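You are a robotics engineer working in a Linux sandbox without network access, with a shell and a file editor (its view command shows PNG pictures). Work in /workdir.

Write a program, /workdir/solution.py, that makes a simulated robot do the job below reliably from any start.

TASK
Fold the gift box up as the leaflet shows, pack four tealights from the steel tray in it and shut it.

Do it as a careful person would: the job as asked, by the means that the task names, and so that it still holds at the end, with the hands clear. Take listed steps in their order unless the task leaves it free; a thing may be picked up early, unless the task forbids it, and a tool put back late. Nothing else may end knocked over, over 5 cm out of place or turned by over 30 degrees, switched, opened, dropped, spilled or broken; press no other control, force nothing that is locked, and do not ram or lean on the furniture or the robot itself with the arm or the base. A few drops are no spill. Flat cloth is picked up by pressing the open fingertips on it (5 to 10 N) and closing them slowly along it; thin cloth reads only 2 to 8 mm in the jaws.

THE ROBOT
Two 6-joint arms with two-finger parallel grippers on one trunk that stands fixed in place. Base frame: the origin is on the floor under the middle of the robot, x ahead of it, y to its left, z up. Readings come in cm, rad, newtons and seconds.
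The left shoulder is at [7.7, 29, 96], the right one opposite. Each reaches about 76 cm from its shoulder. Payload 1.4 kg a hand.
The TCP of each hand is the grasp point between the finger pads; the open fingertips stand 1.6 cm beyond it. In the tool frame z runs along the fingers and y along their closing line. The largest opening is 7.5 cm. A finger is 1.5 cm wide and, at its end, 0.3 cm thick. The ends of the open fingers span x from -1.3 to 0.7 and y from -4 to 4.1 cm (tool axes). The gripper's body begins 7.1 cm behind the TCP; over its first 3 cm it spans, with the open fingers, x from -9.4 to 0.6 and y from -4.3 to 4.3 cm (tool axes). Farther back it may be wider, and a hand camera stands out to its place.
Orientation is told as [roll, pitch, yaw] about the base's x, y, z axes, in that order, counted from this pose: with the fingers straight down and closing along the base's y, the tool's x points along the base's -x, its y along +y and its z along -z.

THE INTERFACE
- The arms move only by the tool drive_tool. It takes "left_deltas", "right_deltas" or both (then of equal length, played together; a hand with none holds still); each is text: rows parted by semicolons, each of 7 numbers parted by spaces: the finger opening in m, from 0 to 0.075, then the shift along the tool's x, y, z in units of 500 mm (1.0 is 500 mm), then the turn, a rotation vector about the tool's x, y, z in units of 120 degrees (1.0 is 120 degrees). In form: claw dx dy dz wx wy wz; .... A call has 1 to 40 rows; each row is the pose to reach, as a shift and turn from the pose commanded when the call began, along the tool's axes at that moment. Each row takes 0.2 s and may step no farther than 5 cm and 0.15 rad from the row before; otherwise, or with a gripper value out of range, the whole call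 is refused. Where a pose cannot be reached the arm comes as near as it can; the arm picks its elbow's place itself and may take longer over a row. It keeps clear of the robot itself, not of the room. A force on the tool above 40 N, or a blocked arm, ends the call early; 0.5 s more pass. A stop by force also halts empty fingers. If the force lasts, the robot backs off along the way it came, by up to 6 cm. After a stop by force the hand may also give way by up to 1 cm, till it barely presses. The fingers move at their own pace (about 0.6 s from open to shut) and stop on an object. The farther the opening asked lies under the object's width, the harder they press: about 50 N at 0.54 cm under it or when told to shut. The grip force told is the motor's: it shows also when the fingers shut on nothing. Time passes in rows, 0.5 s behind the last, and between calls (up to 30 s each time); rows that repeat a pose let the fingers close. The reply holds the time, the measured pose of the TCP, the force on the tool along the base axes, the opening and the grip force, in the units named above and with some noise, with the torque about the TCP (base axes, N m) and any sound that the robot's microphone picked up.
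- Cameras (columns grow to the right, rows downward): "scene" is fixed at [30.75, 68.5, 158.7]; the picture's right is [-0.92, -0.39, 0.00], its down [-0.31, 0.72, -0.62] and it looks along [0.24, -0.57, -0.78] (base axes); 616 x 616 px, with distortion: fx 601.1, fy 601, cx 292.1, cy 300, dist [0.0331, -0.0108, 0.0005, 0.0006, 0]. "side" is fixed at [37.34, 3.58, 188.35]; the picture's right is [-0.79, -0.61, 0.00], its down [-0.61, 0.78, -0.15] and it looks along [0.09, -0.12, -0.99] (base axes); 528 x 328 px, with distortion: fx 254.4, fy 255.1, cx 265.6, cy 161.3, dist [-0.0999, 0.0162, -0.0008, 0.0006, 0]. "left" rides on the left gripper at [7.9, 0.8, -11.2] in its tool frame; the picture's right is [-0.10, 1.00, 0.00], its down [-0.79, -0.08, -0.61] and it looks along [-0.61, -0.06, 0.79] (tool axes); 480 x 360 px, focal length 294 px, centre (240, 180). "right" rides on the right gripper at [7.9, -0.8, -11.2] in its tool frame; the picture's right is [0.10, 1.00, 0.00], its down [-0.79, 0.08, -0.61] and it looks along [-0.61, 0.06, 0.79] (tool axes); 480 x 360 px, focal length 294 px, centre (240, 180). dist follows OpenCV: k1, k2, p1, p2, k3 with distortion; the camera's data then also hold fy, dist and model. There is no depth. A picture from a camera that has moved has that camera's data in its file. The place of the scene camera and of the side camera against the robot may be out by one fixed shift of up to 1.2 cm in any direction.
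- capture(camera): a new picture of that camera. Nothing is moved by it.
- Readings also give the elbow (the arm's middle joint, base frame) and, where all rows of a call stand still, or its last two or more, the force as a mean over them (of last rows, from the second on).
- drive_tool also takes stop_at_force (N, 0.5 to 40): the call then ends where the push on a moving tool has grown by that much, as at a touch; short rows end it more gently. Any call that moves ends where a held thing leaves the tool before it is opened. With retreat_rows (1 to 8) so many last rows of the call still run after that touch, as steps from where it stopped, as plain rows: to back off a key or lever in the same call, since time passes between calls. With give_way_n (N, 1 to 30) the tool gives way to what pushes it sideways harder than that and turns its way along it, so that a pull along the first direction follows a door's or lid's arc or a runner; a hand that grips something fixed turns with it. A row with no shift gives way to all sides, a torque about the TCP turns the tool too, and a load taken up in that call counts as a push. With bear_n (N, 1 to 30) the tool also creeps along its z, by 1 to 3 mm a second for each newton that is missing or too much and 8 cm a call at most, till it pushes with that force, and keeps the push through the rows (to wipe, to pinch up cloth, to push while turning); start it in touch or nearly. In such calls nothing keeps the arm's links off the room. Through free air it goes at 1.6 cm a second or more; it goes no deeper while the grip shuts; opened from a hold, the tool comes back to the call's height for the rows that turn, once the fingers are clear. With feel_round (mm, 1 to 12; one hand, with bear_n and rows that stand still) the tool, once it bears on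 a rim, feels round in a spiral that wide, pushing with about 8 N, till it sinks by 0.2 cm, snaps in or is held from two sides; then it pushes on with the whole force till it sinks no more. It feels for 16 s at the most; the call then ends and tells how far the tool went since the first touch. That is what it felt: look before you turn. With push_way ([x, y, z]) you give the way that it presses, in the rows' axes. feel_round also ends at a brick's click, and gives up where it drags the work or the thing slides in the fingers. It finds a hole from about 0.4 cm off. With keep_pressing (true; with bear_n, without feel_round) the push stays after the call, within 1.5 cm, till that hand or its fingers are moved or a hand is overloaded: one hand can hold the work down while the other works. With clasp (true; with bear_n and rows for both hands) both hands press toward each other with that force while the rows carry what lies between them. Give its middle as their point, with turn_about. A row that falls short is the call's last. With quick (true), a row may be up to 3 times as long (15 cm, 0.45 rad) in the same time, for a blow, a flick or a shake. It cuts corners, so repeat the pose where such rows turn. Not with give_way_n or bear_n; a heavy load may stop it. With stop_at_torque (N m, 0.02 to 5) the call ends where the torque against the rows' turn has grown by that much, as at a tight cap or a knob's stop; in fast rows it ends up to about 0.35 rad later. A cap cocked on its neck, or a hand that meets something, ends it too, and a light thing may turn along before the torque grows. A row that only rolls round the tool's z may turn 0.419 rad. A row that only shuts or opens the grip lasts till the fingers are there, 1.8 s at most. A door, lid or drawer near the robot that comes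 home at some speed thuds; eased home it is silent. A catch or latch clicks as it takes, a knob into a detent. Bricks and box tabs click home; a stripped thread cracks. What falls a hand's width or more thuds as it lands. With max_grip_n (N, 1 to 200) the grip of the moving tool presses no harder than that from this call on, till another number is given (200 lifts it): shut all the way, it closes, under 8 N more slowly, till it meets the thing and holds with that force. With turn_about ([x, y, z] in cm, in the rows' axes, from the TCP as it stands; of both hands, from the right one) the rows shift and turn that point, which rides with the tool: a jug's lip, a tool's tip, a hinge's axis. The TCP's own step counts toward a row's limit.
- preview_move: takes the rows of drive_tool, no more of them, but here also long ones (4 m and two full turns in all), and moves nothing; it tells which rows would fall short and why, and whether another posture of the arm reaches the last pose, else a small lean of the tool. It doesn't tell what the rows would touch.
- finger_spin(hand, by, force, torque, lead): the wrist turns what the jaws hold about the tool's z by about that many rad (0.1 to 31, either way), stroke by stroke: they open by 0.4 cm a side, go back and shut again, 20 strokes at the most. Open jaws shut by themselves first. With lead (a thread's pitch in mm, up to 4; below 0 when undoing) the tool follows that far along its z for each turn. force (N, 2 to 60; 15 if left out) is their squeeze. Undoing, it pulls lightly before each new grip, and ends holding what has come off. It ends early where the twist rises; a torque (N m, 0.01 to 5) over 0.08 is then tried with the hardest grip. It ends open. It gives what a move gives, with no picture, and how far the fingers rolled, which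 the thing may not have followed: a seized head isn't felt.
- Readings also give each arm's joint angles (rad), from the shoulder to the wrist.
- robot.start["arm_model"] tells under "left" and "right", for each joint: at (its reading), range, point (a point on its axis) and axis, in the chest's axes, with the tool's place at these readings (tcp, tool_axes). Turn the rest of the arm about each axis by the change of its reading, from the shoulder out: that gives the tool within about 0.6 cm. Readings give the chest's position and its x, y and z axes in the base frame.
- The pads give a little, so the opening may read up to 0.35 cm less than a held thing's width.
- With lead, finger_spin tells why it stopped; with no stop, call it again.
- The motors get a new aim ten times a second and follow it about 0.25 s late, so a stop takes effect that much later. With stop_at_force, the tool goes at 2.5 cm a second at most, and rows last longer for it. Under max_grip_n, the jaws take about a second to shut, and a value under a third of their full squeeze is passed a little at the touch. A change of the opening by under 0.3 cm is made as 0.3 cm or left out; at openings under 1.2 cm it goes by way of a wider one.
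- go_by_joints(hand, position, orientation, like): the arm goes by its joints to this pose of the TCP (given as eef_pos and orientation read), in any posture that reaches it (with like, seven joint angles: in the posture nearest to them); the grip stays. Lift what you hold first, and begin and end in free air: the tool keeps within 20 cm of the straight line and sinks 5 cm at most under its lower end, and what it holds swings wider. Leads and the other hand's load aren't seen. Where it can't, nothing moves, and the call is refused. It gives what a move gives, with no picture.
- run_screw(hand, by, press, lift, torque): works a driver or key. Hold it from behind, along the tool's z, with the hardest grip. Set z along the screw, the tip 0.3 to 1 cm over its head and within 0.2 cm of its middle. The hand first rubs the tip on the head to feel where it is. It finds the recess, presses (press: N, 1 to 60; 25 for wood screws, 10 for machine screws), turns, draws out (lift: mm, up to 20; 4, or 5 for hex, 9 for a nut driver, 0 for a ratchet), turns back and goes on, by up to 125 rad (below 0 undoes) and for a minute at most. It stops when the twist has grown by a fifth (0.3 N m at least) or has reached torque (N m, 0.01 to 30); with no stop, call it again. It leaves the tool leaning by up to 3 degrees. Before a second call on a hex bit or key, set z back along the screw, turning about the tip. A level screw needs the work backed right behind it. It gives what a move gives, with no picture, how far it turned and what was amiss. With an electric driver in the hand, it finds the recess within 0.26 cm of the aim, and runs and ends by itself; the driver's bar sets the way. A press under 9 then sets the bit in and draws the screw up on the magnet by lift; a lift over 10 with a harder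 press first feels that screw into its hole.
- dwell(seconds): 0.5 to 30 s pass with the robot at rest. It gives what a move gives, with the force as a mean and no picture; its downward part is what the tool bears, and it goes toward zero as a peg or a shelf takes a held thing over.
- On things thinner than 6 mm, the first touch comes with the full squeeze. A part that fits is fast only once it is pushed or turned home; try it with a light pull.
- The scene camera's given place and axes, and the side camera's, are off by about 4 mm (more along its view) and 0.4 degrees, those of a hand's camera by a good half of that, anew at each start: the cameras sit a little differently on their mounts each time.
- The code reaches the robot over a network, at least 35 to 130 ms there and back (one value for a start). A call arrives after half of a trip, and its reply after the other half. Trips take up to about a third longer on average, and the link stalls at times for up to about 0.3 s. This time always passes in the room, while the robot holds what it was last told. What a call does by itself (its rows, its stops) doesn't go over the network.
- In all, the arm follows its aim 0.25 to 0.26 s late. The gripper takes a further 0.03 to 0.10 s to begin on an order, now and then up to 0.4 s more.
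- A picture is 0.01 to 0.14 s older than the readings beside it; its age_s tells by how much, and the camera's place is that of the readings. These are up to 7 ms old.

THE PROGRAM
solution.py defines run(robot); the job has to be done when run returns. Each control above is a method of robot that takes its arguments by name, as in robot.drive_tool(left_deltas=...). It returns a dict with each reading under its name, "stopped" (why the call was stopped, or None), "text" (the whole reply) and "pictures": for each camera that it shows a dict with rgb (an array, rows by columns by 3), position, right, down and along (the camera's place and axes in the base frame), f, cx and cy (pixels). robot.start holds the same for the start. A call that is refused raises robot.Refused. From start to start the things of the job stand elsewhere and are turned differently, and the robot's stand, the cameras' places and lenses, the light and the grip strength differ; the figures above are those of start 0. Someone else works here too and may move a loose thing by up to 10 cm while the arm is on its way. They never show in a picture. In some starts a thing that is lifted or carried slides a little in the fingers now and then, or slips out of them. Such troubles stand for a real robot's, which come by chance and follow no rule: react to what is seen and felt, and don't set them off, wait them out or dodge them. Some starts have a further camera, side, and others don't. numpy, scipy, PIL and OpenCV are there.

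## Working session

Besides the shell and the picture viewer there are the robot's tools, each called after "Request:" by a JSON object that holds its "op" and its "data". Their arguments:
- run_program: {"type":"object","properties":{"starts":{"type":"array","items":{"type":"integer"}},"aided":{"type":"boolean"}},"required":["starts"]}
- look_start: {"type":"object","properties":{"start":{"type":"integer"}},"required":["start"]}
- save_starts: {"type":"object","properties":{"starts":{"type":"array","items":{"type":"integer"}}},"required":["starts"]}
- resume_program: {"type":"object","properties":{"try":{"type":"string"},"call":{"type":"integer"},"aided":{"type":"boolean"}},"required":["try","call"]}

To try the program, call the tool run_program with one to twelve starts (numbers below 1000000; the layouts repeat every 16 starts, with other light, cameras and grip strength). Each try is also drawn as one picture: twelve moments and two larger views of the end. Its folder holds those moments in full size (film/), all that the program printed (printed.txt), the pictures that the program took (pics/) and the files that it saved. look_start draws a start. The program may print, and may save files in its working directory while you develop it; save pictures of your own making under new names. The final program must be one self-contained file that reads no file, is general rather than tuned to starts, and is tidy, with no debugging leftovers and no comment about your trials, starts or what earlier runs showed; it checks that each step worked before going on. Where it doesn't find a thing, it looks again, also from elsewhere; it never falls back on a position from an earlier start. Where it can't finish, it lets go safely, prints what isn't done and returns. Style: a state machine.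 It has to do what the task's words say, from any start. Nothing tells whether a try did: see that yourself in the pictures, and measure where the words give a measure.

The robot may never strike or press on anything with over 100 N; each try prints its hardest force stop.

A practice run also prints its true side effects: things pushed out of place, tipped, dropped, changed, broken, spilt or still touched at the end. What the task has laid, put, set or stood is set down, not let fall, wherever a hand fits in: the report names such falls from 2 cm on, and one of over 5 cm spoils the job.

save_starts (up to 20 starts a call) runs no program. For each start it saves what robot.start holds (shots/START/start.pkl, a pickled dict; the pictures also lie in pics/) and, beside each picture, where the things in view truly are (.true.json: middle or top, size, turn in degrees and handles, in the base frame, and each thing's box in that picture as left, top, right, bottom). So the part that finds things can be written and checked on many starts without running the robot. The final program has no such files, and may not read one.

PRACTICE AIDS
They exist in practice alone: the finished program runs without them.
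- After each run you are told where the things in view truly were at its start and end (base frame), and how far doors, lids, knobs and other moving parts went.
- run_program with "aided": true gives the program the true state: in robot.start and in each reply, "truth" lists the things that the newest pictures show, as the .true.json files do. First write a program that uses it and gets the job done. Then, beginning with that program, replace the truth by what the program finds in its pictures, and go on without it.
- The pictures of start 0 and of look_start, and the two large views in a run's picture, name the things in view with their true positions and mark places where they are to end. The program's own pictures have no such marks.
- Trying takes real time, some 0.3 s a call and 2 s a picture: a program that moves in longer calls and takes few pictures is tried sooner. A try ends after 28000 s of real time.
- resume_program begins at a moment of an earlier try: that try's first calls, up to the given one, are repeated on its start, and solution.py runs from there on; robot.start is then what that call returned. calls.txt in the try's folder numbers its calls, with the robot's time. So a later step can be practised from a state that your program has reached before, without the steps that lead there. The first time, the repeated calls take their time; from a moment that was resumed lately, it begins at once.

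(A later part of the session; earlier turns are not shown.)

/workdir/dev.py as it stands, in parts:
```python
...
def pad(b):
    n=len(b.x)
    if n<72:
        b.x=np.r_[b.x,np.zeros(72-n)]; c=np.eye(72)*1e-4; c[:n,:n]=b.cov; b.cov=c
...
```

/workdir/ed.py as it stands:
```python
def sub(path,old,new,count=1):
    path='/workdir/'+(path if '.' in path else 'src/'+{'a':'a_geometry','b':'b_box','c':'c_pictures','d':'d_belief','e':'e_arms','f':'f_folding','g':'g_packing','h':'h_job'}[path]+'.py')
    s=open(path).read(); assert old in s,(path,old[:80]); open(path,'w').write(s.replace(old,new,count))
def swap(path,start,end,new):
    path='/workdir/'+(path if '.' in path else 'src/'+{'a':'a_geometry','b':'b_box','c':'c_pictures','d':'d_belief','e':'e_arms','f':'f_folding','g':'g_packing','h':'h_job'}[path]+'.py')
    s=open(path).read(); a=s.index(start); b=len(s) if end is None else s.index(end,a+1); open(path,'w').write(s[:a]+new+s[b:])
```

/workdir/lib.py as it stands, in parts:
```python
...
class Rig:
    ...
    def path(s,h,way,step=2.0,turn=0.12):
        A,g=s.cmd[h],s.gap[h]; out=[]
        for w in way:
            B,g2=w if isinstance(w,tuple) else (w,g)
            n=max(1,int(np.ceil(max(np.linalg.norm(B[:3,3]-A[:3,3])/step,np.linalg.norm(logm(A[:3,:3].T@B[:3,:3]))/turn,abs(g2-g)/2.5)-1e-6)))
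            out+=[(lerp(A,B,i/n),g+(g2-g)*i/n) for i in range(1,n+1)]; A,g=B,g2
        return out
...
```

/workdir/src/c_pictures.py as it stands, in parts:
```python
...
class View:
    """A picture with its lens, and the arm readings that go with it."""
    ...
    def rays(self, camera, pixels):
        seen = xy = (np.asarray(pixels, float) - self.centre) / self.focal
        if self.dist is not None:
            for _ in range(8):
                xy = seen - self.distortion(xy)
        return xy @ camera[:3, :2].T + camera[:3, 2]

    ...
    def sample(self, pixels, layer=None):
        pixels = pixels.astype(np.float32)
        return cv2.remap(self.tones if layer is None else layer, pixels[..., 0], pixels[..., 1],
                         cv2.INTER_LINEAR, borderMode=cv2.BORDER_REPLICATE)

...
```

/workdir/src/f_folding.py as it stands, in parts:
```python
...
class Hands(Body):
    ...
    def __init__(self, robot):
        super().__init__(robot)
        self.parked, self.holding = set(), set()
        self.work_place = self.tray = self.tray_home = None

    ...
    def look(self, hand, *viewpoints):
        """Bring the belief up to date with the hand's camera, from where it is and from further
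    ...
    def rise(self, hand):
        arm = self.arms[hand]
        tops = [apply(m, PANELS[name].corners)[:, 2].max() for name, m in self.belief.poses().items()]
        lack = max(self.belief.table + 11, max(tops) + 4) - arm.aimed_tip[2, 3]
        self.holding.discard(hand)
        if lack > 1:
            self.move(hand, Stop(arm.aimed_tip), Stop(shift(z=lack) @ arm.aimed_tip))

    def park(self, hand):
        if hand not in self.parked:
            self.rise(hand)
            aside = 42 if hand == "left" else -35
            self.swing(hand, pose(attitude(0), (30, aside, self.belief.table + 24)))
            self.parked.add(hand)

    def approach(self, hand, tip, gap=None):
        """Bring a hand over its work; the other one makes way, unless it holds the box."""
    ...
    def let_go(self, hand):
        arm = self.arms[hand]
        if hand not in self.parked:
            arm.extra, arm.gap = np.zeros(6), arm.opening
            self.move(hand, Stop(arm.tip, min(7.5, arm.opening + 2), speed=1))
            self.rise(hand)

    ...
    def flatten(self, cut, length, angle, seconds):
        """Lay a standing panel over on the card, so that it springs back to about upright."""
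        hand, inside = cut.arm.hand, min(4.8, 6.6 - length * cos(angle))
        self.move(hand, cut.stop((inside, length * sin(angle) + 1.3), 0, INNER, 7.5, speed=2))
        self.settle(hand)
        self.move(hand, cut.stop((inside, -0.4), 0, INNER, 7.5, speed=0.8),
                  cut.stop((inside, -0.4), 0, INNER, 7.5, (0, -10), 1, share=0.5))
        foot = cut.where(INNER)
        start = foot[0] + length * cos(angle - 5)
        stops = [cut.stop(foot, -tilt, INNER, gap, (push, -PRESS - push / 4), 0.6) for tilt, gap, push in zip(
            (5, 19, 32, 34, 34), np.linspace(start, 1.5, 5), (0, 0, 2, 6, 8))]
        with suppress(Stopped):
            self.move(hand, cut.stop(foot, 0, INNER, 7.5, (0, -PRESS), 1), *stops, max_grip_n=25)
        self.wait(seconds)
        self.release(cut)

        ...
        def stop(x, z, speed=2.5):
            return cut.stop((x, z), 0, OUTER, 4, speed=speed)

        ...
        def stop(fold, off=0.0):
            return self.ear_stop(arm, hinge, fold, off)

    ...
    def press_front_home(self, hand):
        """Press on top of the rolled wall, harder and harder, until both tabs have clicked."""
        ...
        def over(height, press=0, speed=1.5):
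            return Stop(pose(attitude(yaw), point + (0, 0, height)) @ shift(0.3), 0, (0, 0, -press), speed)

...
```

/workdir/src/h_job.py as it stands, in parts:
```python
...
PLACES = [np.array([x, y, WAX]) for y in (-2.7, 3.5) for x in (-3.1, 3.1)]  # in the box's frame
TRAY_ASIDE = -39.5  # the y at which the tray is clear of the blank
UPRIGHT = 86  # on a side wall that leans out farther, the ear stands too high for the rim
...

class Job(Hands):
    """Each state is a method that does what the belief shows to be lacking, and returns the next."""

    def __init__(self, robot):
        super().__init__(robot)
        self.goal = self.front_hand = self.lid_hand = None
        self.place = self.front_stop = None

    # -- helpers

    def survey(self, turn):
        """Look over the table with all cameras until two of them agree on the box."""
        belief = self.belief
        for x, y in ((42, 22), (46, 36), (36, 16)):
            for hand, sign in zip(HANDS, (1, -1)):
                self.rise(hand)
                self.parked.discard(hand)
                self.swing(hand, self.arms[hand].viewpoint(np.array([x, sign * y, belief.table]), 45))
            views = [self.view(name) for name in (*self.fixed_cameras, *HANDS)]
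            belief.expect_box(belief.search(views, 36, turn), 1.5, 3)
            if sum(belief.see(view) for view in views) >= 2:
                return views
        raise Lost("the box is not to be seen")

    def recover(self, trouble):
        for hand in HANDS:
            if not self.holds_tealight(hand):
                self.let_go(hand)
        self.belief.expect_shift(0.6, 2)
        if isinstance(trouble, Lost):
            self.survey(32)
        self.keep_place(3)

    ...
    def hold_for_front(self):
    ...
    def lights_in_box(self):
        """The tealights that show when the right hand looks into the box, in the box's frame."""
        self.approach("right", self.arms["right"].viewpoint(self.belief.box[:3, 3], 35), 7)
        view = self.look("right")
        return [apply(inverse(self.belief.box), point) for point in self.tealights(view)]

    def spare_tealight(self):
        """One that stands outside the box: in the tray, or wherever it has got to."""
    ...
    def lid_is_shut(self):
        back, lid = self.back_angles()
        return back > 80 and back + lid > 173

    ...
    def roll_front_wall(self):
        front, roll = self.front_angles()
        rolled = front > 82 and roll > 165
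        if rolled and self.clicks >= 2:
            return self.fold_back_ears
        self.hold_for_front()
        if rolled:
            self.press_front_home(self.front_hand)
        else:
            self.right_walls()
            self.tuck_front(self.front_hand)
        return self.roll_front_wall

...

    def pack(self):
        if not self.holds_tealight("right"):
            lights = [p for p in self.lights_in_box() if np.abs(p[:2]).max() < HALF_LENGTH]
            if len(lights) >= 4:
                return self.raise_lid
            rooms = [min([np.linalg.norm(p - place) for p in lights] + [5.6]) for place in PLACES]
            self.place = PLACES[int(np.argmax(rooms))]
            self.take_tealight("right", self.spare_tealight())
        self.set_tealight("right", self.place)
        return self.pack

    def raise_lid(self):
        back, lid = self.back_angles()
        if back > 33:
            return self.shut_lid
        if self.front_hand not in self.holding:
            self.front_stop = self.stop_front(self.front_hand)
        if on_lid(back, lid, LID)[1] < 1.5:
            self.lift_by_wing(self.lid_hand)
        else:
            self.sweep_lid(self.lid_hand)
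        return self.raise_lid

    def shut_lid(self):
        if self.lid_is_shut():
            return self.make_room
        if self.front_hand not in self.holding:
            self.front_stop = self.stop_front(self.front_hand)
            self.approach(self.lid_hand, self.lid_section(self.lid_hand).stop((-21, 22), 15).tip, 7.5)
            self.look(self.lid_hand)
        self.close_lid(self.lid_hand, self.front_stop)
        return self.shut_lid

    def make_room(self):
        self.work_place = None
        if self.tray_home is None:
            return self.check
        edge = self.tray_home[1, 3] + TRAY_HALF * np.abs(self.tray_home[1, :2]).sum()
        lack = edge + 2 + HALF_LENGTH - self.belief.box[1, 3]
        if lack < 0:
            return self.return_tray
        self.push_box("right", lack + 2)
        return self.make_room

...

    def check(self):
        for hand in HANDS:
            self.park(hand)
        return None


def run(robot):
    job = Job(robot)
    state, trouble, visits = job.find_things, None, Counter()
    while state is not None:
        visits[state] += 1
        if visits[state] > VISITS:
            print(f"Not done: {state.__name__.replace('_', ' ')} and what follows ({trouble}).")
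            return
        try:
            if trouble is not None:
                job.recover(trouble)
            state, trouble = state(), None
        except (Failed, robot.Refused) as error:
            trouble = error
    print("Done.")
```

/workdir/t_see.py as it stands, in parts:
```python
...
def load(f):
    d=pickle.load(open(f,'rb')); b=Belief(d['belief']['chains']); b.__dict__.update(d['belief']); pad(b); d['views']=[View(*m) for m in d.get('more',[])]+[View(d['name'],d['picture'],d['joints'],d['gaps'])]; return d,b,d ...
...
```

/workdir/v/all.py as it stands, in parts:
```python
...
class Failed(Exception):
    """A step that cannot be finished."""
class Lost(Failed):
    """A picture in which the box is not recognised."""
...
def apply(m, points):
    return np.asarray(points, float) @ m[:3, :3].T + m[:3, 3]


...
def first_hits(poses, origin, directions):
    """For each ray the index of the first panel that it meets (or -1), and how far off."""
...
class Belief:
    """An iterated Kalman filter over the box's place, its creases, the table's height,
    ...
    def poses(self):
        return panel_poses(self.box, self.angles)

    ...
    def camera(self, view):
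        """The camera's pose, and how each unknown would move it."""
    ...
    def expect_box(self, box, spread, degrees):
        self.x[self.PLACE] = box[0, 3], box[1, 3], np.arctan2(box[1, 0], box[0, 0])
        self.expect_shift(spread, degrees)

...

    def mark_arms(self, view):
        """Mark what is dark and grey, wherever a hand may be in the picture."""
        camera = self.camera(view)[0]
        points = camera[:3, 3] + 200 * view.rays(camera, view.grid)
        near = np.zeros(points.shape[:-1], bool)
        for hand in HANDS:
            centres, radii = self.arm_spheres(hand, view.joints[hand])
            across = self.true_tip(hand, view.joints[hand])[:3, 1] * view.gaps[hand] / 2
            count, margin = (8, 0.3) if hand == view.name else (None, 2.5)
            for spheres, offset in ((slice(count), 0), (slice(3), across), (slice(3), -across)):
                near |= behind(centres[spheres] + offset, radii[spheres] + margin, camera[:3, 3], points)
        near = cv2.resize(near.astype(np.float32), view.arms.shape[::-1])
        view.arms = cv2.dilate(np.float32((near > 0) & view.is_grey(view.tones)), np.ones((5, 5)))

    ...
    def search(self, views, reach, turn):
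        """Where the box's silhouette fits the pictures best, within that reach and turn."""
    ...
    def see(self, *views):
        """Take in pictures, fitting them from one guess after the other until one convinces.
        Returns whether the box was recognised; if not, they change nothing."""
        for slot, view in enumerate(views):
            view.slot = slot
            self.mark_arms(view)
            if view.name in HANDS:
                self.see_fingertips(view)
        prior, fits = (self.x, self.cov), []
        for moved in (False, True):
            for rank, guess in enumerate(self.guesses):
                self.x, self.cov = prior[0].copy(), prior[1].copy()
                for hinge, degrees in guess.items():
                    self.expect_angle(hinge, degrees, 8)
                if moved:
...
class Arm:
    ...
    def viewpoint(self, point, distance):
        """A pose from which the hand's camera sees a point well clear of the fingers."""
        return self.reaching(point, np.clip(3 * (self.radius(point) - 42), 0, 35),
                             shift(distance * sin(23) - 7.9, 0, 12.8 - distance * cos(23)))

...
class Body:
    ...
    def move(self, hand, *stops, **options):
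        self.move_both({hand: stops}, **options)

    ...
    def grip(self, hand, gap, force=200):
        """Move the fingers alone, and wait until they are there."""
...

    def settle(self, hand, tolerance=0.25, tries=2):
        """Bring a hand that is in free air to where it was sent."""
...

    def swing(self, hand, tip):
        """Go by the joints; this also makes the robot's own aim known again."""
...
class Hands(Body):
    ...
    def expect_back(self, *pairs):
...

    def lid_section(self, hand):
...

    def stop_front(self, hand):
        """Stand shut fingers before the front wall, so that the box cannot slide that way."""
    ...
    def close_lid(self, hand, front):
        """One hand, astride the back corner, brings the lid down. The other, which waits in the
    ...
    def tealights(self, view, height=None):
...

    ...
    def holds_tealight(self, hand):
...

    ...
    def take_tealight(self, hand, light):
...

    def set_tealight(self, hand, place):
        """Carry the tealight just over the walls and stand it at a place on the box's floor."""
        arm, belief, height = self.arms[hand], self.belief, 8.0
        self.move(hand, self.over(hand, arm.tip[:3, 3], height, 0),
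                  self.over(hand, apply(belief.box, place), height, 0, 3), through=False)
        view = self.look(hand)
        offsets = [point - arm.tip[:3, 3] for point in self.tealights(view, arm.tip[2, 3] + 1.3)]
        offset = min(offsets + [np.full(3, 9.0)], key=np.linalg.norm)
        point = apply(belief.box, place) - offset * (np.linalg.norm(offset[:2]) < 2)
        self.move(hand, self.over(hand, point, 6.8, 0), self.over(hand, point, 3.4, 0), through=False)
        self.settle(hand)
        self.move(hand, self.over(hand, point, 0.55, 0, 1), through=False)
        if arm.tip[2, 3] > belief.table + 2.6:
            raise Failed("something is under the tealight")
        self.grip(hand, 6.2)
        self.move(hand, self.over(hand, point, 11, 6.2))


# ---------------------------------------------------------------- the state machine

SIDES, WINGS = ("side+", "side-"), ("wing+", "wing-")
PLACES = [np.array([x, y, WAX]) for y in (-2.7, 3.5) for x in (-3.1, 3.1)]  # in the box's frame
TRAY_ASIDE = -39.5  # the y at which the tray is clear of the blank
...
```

View /workdir/v/a.png

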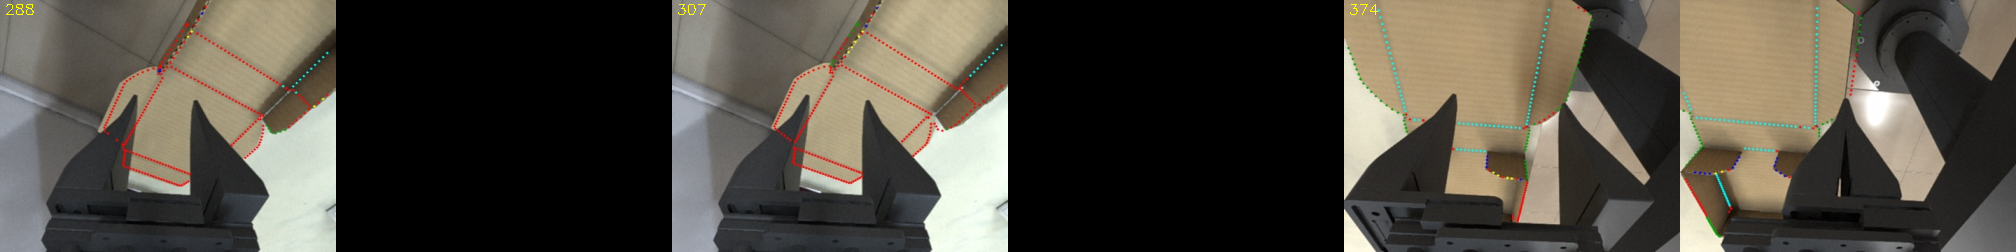

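```bash
cd /workdir && sed -n 1,150p src/c_pictures.py
```

```text
# ---------------------------------------------------------------- pictures

# Kinds of edges: card before the table, card before card, the dark cut face, and a crease.
FREE, BACKED, CUT, CREASE = range(4)
TWIN_CREASES = [NAMES.index("rim"), NAMES.index("inner")]  # too close together to be told apart


class View:
    """A picture with its lens, and the arm readings that go with it."""

    def __init__(self, name, picture, joints, gaps):
        self.name, self.joints, self.gaps, self.slot = name, joints, gaps, 0
        self.rgb = picture["rgb"]
        axes = np.c_[picture["right"], picture["down"], picture["along"]]
        self.told = pose(Rotation.from_matrix(axes).as_matrix(), picture["position"])
        self.focal = np.array([picture["f"], picture.get("fy", picture["f"])])
        self.centre = np.array([picture["cx"], picture["cy"]]) - 0.5
        self.dist = picture.get("dist")
        light = np.log(cv2.GaussianBlur(self.rgb.astype(np.float32), (0, 0), 0.7) + 8)
        # Red over blue, red over green and brightness, all as logarithms.
        self.tones = np.dstack([light[..., 0] - light[..., 2], light[..., 0] - light[..., 1],
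                                light.mean(-1)])
        self.card = self.card_tone()
        self.grid = np.dstack(np.mgrid[3:self.rgb.shape[0]:6, 3:self.rgb.shape[1]:6][::-1])
        self.arms = np.zeros(self.rgb.shape[:2], np.float32)  # 1 where the robot is in the way

    def card_tone(self):
        tones = self.tones.reshape(-1, 3)[::7]
        warm, red, bright = tones.T
        brown = (warm > 0.25) & (warm < 0.85) & (red > 0.08) & (red < 0.33) & (bright > 4.3)
        if brown.sum() < 30:
            return np.array([0.48, 0.18, 5.0])
        tone = np.array([np.percentile(warm[brown], 70, method="nearest"), 0, 0])
        for _ in range(3):
            tone = np.median(tones[brown & (np.abs(warm - tone[0]) < 0.09)], 0)
        return tone

    def is_card(self, tones):
        warm, red, bright = np.moveaxis(tones - self.card, -1, 0)
        return (warm > -0.15) & (warm < 0.35) & (np.abs(red - 0.02) < 0.11) & (bright > -1.3)

    def card_or_table(self, tones):
        """1 for card, -1 for anything else that is as bright, 0 for what is dark."""
        return np.where(self.is_card(tones), 1.0, -1.0 * (tones[..., 2] > self.card[2] - 0.4))

    def is_grey(self, tones):
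        warm, _, bright = np.moveaxis(tones - self.card, -1, 0)
        return (bright < -0.45) & (warm < -0.15)

    def distortion(self, xy):
        k1, k2, p1, p2, k3 = self.dist
        x, y = xy[..., 0], xy[..., 1]
        r = np.minimum(x * x + y * y, 3.0)
        gain = k1 * r + k2 * r ** 2 + k3 * r ** 3
        return np.stack([x * gain + 2 * p1 * x * y + p2 * (r + 2 * x * x),
                         y * gain + p1 * (r + 2 * y * y) + 2 * p2 * x * y], -1)

    def project(self, camera, points):
        local = apply(inverse(camera), points)
        xy = local[..., :2] / np.maximum(local[..., 2:], 1e-3)
        if self.dist is not None:
            xy = xy + self.distortion(xy)
        return np.where(local[..., 2:] > 1, xy * self.focal + self.centre, -1e4)

    def rays(self, camera, pixels):
        seen = xy = (np.asarray(pixels, float) - self.centre) / self.focal
        if self.dist is not None:
            for _ in range(8):
                xy = seen - self.distortion(xy)
        return xy @ camera[:3, :2].T + camera[:3, 2]

    def inside(self, pixels, margin=4):
        size = np.array(self.rgb.shape[1::-1])
        return ((pixels > margin) & (pixels < size - 1 - margin)).all(-1)

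    def sample(self, pixels, layer=None):
        pixels = pixels.astype(np.float32)
        return cv2.remap(self.tones if layer is None else layer, pixels[..., 0], pixels[..., 1],
                         cv2.INTER_LINEAR, borderMode=cv2.BORDER_REPLICATE)

    def chart(self, camera, grid):
        """The tones at a grid of points, and which of those lie in the picture."""
        pixels = self.project(camera, grid)
        return self.sample(pixels), self.inside(pixels)

    def card_edges(self, camera, poses):
        """The card's edges and creases that should show: points, pixels, outward normals in the
        picture, panel indices, kinds, and pixels per cm."""
        parts = [(apply(poses[name], panel.samples), panel.tangents @ poses[name][:3, :3].T,
                  np.tile(poses[name][:3, 2], (len(panel.samples), 1)), panel.on_crease,
                  np.full(len(panel.samples), i)) for i, (name, panel) in enumerate(PANELS.items())]
        parts = [np.concatenate(part) for part in zip(*parts)]
        shown = self.inside(self.project(camera, parts[0]), 6)
        points, tangents, faces, creased, index = (part[shown] for part in parts)
        sight, outward = points - camera[:3, 3], np.cross(tangents, faces)
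        scales = self.focal[0] / (sight @ camera[:3, 2])
        facing = -(sight * outward).sum(1) / np.linalg.norm(np.cross(sight, tangents), axis=1)
        from_above = (sight * faces).sum(1) < 0
        cut = ~creased & (facing * CARD * scales > 1.6)
        height = np.select([cut, creased & from_above], [0.5, 1], from_above != (facing > 0))
        points = points + faces * CARD * height[:, None]
        pixels = self.project(camera, points)
        along = self.project(camera, points + 0.05 * tangents) - pixels
        along /= np.linalg.norm(along, axis=1)[:, None] + 1e-9
        normals = np.c_[-along[:, 1], along[:, 0]] * np.where(from_above, 1, -1)[:, None]
        steps = np.array([np.where(cut, 0, np.where(creased, -0.3 * scales, -1)),
                          np.full(len(cut), 2.5), np.full(len(cut), 5.0)])
        probes = (pixels + steps[..., None] * normals).reshape(-1, 2)
        hit, depth = (a.reshape(3, -1) for a in first_hits(poses, camera[:3, 3], self.rays(camera, probes)))
        kinds = np.select([
            (hit[0] != index) | (depth[0] < self.focal[0] / scales - 1.5),
            cut & (hit[1] != PARENTS[index]) & ((hit[2] < 0) | (depth[2] > depth[0] + 0.6) | (hit[2] == index)),
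            (hit[1] < 0) & (hit[2] < 0),
            (hit[1] >= 0) & (hit[2] >= 0) & (depth[1] > depth[0] + 2),
            creased & from_above & (hit[2] == PARENTS[index]) & (scales > 6) & ~np.isin(index, TWIN_CREASES)],
            [-1, CUT, FREE, BACKED, CREASE], -1)
        keep = kinds >= 0
        if keep.any():
            keep &= self.sample(pixels[None], self.arms)[0] < 0.5
        return [a[keep] for a in (points, pixels, normals, index, kinds, scales)]

    def find_edges(self, pixels, normals, kinds, scales, reach):
        """How far along its normal each edge is found, and whether it is found."""
        steps = np.arange(-reach - 12, reach + 12.01, 0.5)
        lines = pixels[:, None] + steps[:, None] * normals[:, None]
        along = (np.c_[-normals[:, 1], normals[:, 0]] * np.clip(0.15 * scales, 0.75, 3)[:, None])[:, None]
        strips = np.array([self.sample(lines + k * along) for k in (-2, -1, 0, 1, 2)])
        tones, free = strips.mean(0), self.sample(lines, self.arms) < 0.5
        bends = np.abs(strips[:3, ..., 2] - 2 * strips[1:4, ..., 2] + strips[2:, ..., 2]).mean(0)
        rows, middle = np.arange(len(pixels))[:, None], np.arange(24, len(steps) - 24)

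        def at(offset, layer=tones):
            return layer[rows, middle + np.round(2 * np.reshape(offset, (-1, 1))).astype(int)]

        near, far, change = (at(-3) + at(-2)) / 2, (at(3) + at(2)) / 2, at(1) - at(-1)
        onto_table = self.is_card(near) & (near[..., 0] - far[..., 0] > 0.1)
        width = np.clip(np.where(kinds == CUT, 0.27, 0.45) * scales, 2.5, 12)
        before, after = at(-width), at(width)
        dip = (np.minimum(before, after) - (at(-width / 3) + at(0) + at(width / 3)) / 3)[..., 2]
        flutes = (sum(at(width * k / 6, bends) for k in range(-2, 3)) / 5
                  - np.maximum(at(-width, bends), at(width, bends)) - 0.04)
        score = at(0, free) * np.choose(kinds[:, None], [
            onto_table * (np.maximum(change[..., 2], -0.5 * change[..., 2]) + 0.5 * (near - far)[..., 0]
                          - 0.3 * change[..., 0]),
            (self.is_card(near) & self.is_card(far)) * np.abs(change[..., 2]) * 1.4,
            (self.is_card(before) | self.is_card(after)) * (0.6 * np.maximum(dip, 0) + 1.5 * np.maximum(flutes, 0)),
            (self.is_card(before) & self.is_card(after) & (dip < 0.3)) * dip * 3])
        steps = steps[middle]
```

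```bash
cd /workdir && cat > /tmp/t.py <<'EOF'
import sys; sys.path.insert(0,'/workdir')
from dev import *
for r,n in (('086_start9','288'),('086_start9','282'),('086_start9','297'),('086_start9','296'),('093_start8','164'),('093_start8','156')):
    k=pickle.load(open('/workdir/runs/%s/looks/%s.pkl'%(r,n),'rb')); v=View(k['name'],k['picture'],k['joints'],k['gaps'])
    b=Belief.__new__(Belief); b.__dict__.update(k['belief']); pad(b)
    cam=b.camera(v)[0]; px=v.grid.reshape(1,-1,2); idx,_=first_hits(b.poses(),cam[:3,3],v.rays(cam,px[0])); t=v.sample(px)[0]
    print(r,n,k['name'],'card',v.card,'on box',np.percentile(t[(idx>=0)&(t[:,2]>4.5)],[25,50,75],axis=0).T.round(2).tolist(),'off',np.median(t[(idx<0)&(t[:,2]>4.3)],0))
EOF
OMP_NUM_THREADS=1 python /tmp/t.py; sed -n 150,165p src/c_pictures.py
```

```text
086_start9 288 right card [0.45 0.16 4.39] on box [[0.26, 0.27, 0.28], [0.06, 0.07, 0.07], [4.98, 5.02, 5.05]] off [0.03 0.   4.9 ]
086_start9 282 left card [0.35 0.12 4.81] on box [[0.34, 0.35, 0.37], [0.11, 0.12, 0.12], [4.69, 4.81, 4.89]] off [0.09 0.01 5.24]
086_start9 297 right card [0.45 0.16 4.48] on box [[0.27, 0.27, 0.28], [0.06, 0.07, 0.07], [5.04, 5.08, 5.11]] off [ 0.02 -0.04  5.33]
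086_start9 296 left card [0.34 0.11 4.85] on box [[0.33, 0.34, 0.35], [0.11, 0.11, 0.12], [4.79, 4.86, 4.89]] off [0.09 0.   5.21]
093_start8 164 left card [0.41 0.15 4.93] on box [[0.4, 0.41, 0.42], [0.14, 0.15, 0.15], [4.82, 4.93, 4.95]] off [0.22 0.1  4.68]
093_start8 156 left card [0.41 0.15 4.95] on box [[0.4, 0.41, 0.42], [0.14, 0.15, 0.15], [4.82, 4.94, 4.97]] off [0.2  0.09 4.71]
        steps = steps[middle]
        best = np.argmax(score * (1 - 0.4 * (steps / reach) ** 2), 1)
        peak = np.clip(best, 1, len(steps) - 2)
        a, b, c = (score[rows[:, 0], peak + k] for k in (-1, 0, 1))
        fine = np.clip(0.5 * (c - a) / np.maximum(2 * b - a - c, 1e-6), -0.5, 0.5)
        return steps[peak] + 0.5 * fine, (best == peak) & (b > 0.1)

    def on_level(self, camera, pixels, height):
        """Where the pixels' rays meet a level plane."""
        rays = self.rays(camera, pixels)
        return camera[:3, 3] + rays * (height - camera[2, 3]) / np.minimum(rays[..., 2:], -0.05)

    def find_tealights(self, camera, height):
        """The middles of pale discs of wax in pink rings, the wax lying at that height."""
        warm, red, _ = np.moveaxis(self.tones, -1, 0)
        pink = (red > 0.4) & (red > warm + 0.03)
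```

```bash
cd /workdir && python - <<'EOF'
from ed import *
sub('d','''    def mark_arms(self, view):''','''    def tune(self, view):
        """Under a strong colour cast, take the card's tone from where the box is believed to be."""
        camera, pixels = self.camera(view)[0], view.grid.reshape(1, -1, 2)
        tones = view.sample(pixels)[0]
        met = first_hits(self.poses(), camera[:3, 3], view.rays(camera, pixels[0]))[0] >= 0
        on, around = (tones[part & (tones[:, 2] > 4.3)] for part in (met, ~met))
        if min(len(on), len(around)) > 100:
            tone = np.median(on[on[:, 2] >= np.median(on[:, 2])], 0)
            if tone[0] > np.median(around[:, 0]) + 0.12 and abs(tone[0] - view.card[0]) > 0.08:
                view.card = tone

    def mark_arms(self, view):''')
sub('d','''            self.mark_arms(view)
''','''            self.tune(view)
            self.mark_arms(view)
''')
sub('h','''        self.place = self.front_stop = None
''','''        self.place = self.front_stop = None
        self.presses = 0
''')
sub('h','''        if rolled and self.clicks >= 2:
            return self.fold_back_ears
        self.hold_for_front()
        if rolled:
            self.press_front_home(self.front_hand)''','''        if rolled and (self.clicks >= 2 or self.presses >= 2):
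            return self.fold_back_ears
        self.hold_for_front()
        if rolled:
            self.press_front_home(self.front_hand)
            self.presses += 1''')
swap('h','    def pack(self):','    def raise_lid','''    def pack(self):
        if not self.holds_tealight("right"):
            lights = [light for light in self.lights_in_box() if np.abs(light[:2]).max() < HALF_LENGTH]
            if len(lights) >= 4:
                return self.raise_lid
            self.place, room = free_place(lights)
            if room > TEALIGHT:
                light = self.spare_tealight()
            else:  # one has slipped and stands in the way
                lights.sort(key=lambda light: np.abs(light[:2]).min())
                light, self.place = apply(self.belief.box, lights[0]), free_place(lights[1:])[0]
            self.take_tealight("right", light)
        self.set_tealight("right", self.place)
        return self.pack

''')
sub('h','''class Job(Hands):''','''def free_place(lights):
    """In the box's frame: the place for one more tealight, and how far it is from the nearest of these."""
    def room(place):
        return min([np.linalg.norm(light - place) for light in lights] + [TEALIGHT + 0.6])

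    def worth(place, nudge):
        return room(place + (*nudge, 0)) - 0.2 * np.linalg.norm(nudge)

    place, nudge = max(product(PLACES, product((0, -0.6, 0.6), repeat=2)), key=lambda pair: worth(*pair))
    return place + (*nudge, 0), room(place + (*nudge, 0))


class Job(Hands):''')
sub('h','''TRAY_ASIDE = ''','''TEALIGHT = 5.3  # across, with a little room
TRAY_ASIDE = ''')
swap('h','    def check(self):',None,'''    def check(self):
        self.expect_back((90, 92), (80, 75), (65, 55), (50, 50))
        self.approach("right", self.arms["right"].viewpoint(self.belief.box[:3, 3], 42), 7.5)
        self.look("right")
        return self.finish if self.lid_is_shut() else self.shut_lid

    def finish(self):
        """Stand down what is still held and take the hands clear."""
        for hand in HANDS:
            with suppress(Failed, self.robot.Refused):
                if self.holds_tealight(hand):
                    self.stand_tealight(hand, self.tray[:3, 3])
                self.let_go(hand)
        for hand in HANDS:
            with suppress(Failed, self.robot.Refused):
                self.park(hand)


def run(robot):
    job = Job(robot)
    state, trouble, visits = job.find_things, None, Counter()
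    while state is not None:
        visits[state] += 1
        if visits[state] > VISITS:
            print(f"Not done: {state.__name__.replace('_', ' ')} and what follows ({trouble or 'it does not hold'}).")
            state, trouble = job.finish, None
        try:
            if trouble is not None:
                job.recover(trouble)
            state, trouble = state(), None
        except (Failed, robot.Refused) as error:
            trouble = error
''')
swap('g','    def set_tealight',None,'''    def set_tealight(self, hand, place):
        """Carry the tealight just over the walls and stand it at a place on the box's floor."""
        arm, belief = self.arms[hand], self.belief
        self.carry_tealight(hand, apply(belief.box, place))
        view = self.look(hand)
        offsets = [point - arm.tip[:3, 3] for point in self.tealights(view, arm.tip[2, 3] + 1.3)]
        offset = min(offsets + [np.full(3, 9.0)], key=np.linalg.norm)
        self.stand_tealight(hand, apply(belief.box, place) - offset * (np.linalg.norm(offset[:2]) < 2))

    def carry_tealight(self, hand, point):
        self.move(hand, self.over(hand, self.arms[hand].tip[:3, 3], 8, 0), self.over(hand, point, 8, 0, 3),
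                  through=False)

    def stand_tealight(self, hand, point):
        self.move(hand, self.over(hand, point, 6.8, 0), self.over(hand, point, 3.4, 0), through=False)
        self.settle(hand)
        self.move(hand, self.over(hand, point, 0.55, 0, 1), through=False)
        if self.arms[hand].tip[2, 3] > self.belief.table + 2.6:
            raise Failed("something is under the tealight")
        self.grip(hand, 6.2)
        self.move(hand, self.over(hand, point, 11, 6.2))
''')
sub('h','''                    self.stand_tealight(hand, self.tray[:3, 3])''','''                    self.carry_tealight(hand, self.taken_from)
                    self.stand_tealight(hand, self.taken_from)''')
sub('g','''        self.settle(hand)
        self.grip(hand, 0, 12)
        if not self.holds_tealight(hand):''','''        self.settle(hand)
        self.taken_from = light
        self.grip(hand, 0, 12)
        if not self.holds_tealight(hand):''')
sub('f','self.work_place = self.tray = self.tray_home = None','self.work_place = self.tray = self.tray_home = self.taken_from = None')
EOF
grep -h "set_tealight r\|take_tealight/grip" runs/086_start13/trace.txt | head -4 | cut -c1-120; export OMP_NUM_THREADS=1; (timeout 500 python t_bench.py -q 086_9 | tail -8 | cut -c1-160) & (timeout 500 python t_bench.py -q 086_7 | tail -8 | cut -c1-160); wait
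```

```text
[423] 630 take_tealight/grip r 2.0,-29.9,1.0 err 0.4,-0.2,0.2 g4.8 N8 F1 | 
[424] 634 pack/set_tealight r -3.3,-2.5,8.0 err -0.2,0.2,-0.0 g4.8 N9 F4 | 
[426] 635 pack/set_tealight r -3.0,-2.7,3.2 err -0.5,-0.5,-0.2 g4.8 N8 F2 | 
[429] 638 pack/set_tealight r -2.5,-2.1,0.9 err -0.1,0.0,0.3 g4.8 N9 F5 | 
23 looks; main err med 1.1 p90 58.7 >7: 4 >15: 4; flagged 4 lost 0; share med 1.21 p5 0.96; fits 3.2 cpu 0.6
35 looks; main err med 1.5 p90 6.1 >7: 2 >15: 1; flagged 2 lost 0; share med 1.17 p5 0.95; fits 2.5 cpu 0.5
```

```bash
cd /workdir && export OMP_NUM_THREADS=1; timeout 500 python t_bench.py 086_9 | head -8 | cut -c1-170; sed -i 's/^TEALIGHT = 5.3/TEALIGHT = 5.2/' src/h_job.py; python -c "import dev"
```

```text
086_9_294 survey be++82(-5); 086_9_295 survey be++90(-5); 086_9_313 survey be++81(-5); 086_9_314 survey be++25(-5)
23 looks; main err med 1.1 p90 58.7 >7: 4 >15: 4; flagged 4 lost 0; share med 1.21 p5 0.96; fits 3.2 cpu 0.5
```

```bash
cd /workdir && python - <<'EOF'
from ed import *
swap('h','    def survey(self, turn):','    def recover','''    def survey(self, turn):
        """Look over the table with all cameras until two of them agree on the box.
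        What the last deed has done to the creases is left for a closer look."""
        belief = self.belief
        guesses, belief.guesses = belief.guesses, [{}]
        for x, y in ((42, 22), (46, 36), (36, 16)):
            for hand, sign in zip(HANDS, (1, -1)):
                self.rise(hand)
                self.parked.discard(hand)
                self.swing(hand, self.arms[hand].viewpoint(np.array([x, sign * y, belief.table]), 45))
            views = [self.view(name) for name in (*self.fixed_cameras, *HANDS)]
            belief.expect_box(belief.search(views, 36, turn), 1.5, 3)
            if sum(belief.see(view) for view in views) >= 2:
                belief.guesses = guesses
                return views
        belief.guesses = guesses
        raise Lost("the box is not to be seen")

''')
swap('h','    def shut_lid(self):','    def make_room','''    def shut_lid(self):
        if self.lid_is_shut():
            return self.make_room
        if self.front_hand not in self.holding:
            self.front_stop = self.stop_front(self.front_hand)
            self.approach(self.lid_hand, self.lid_section(self.lid_hand).stop((-21, 22), 15).tip, 7.5)
            self.look(self.lid_hand)
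            return self.raise_lid
        self.close_lid(self.lid_hand, self.front_stop)
        return self.shut_lid

''')
EOF
python -c "import dev"; cp -r src old/src_097
```

```text
(no output)
```

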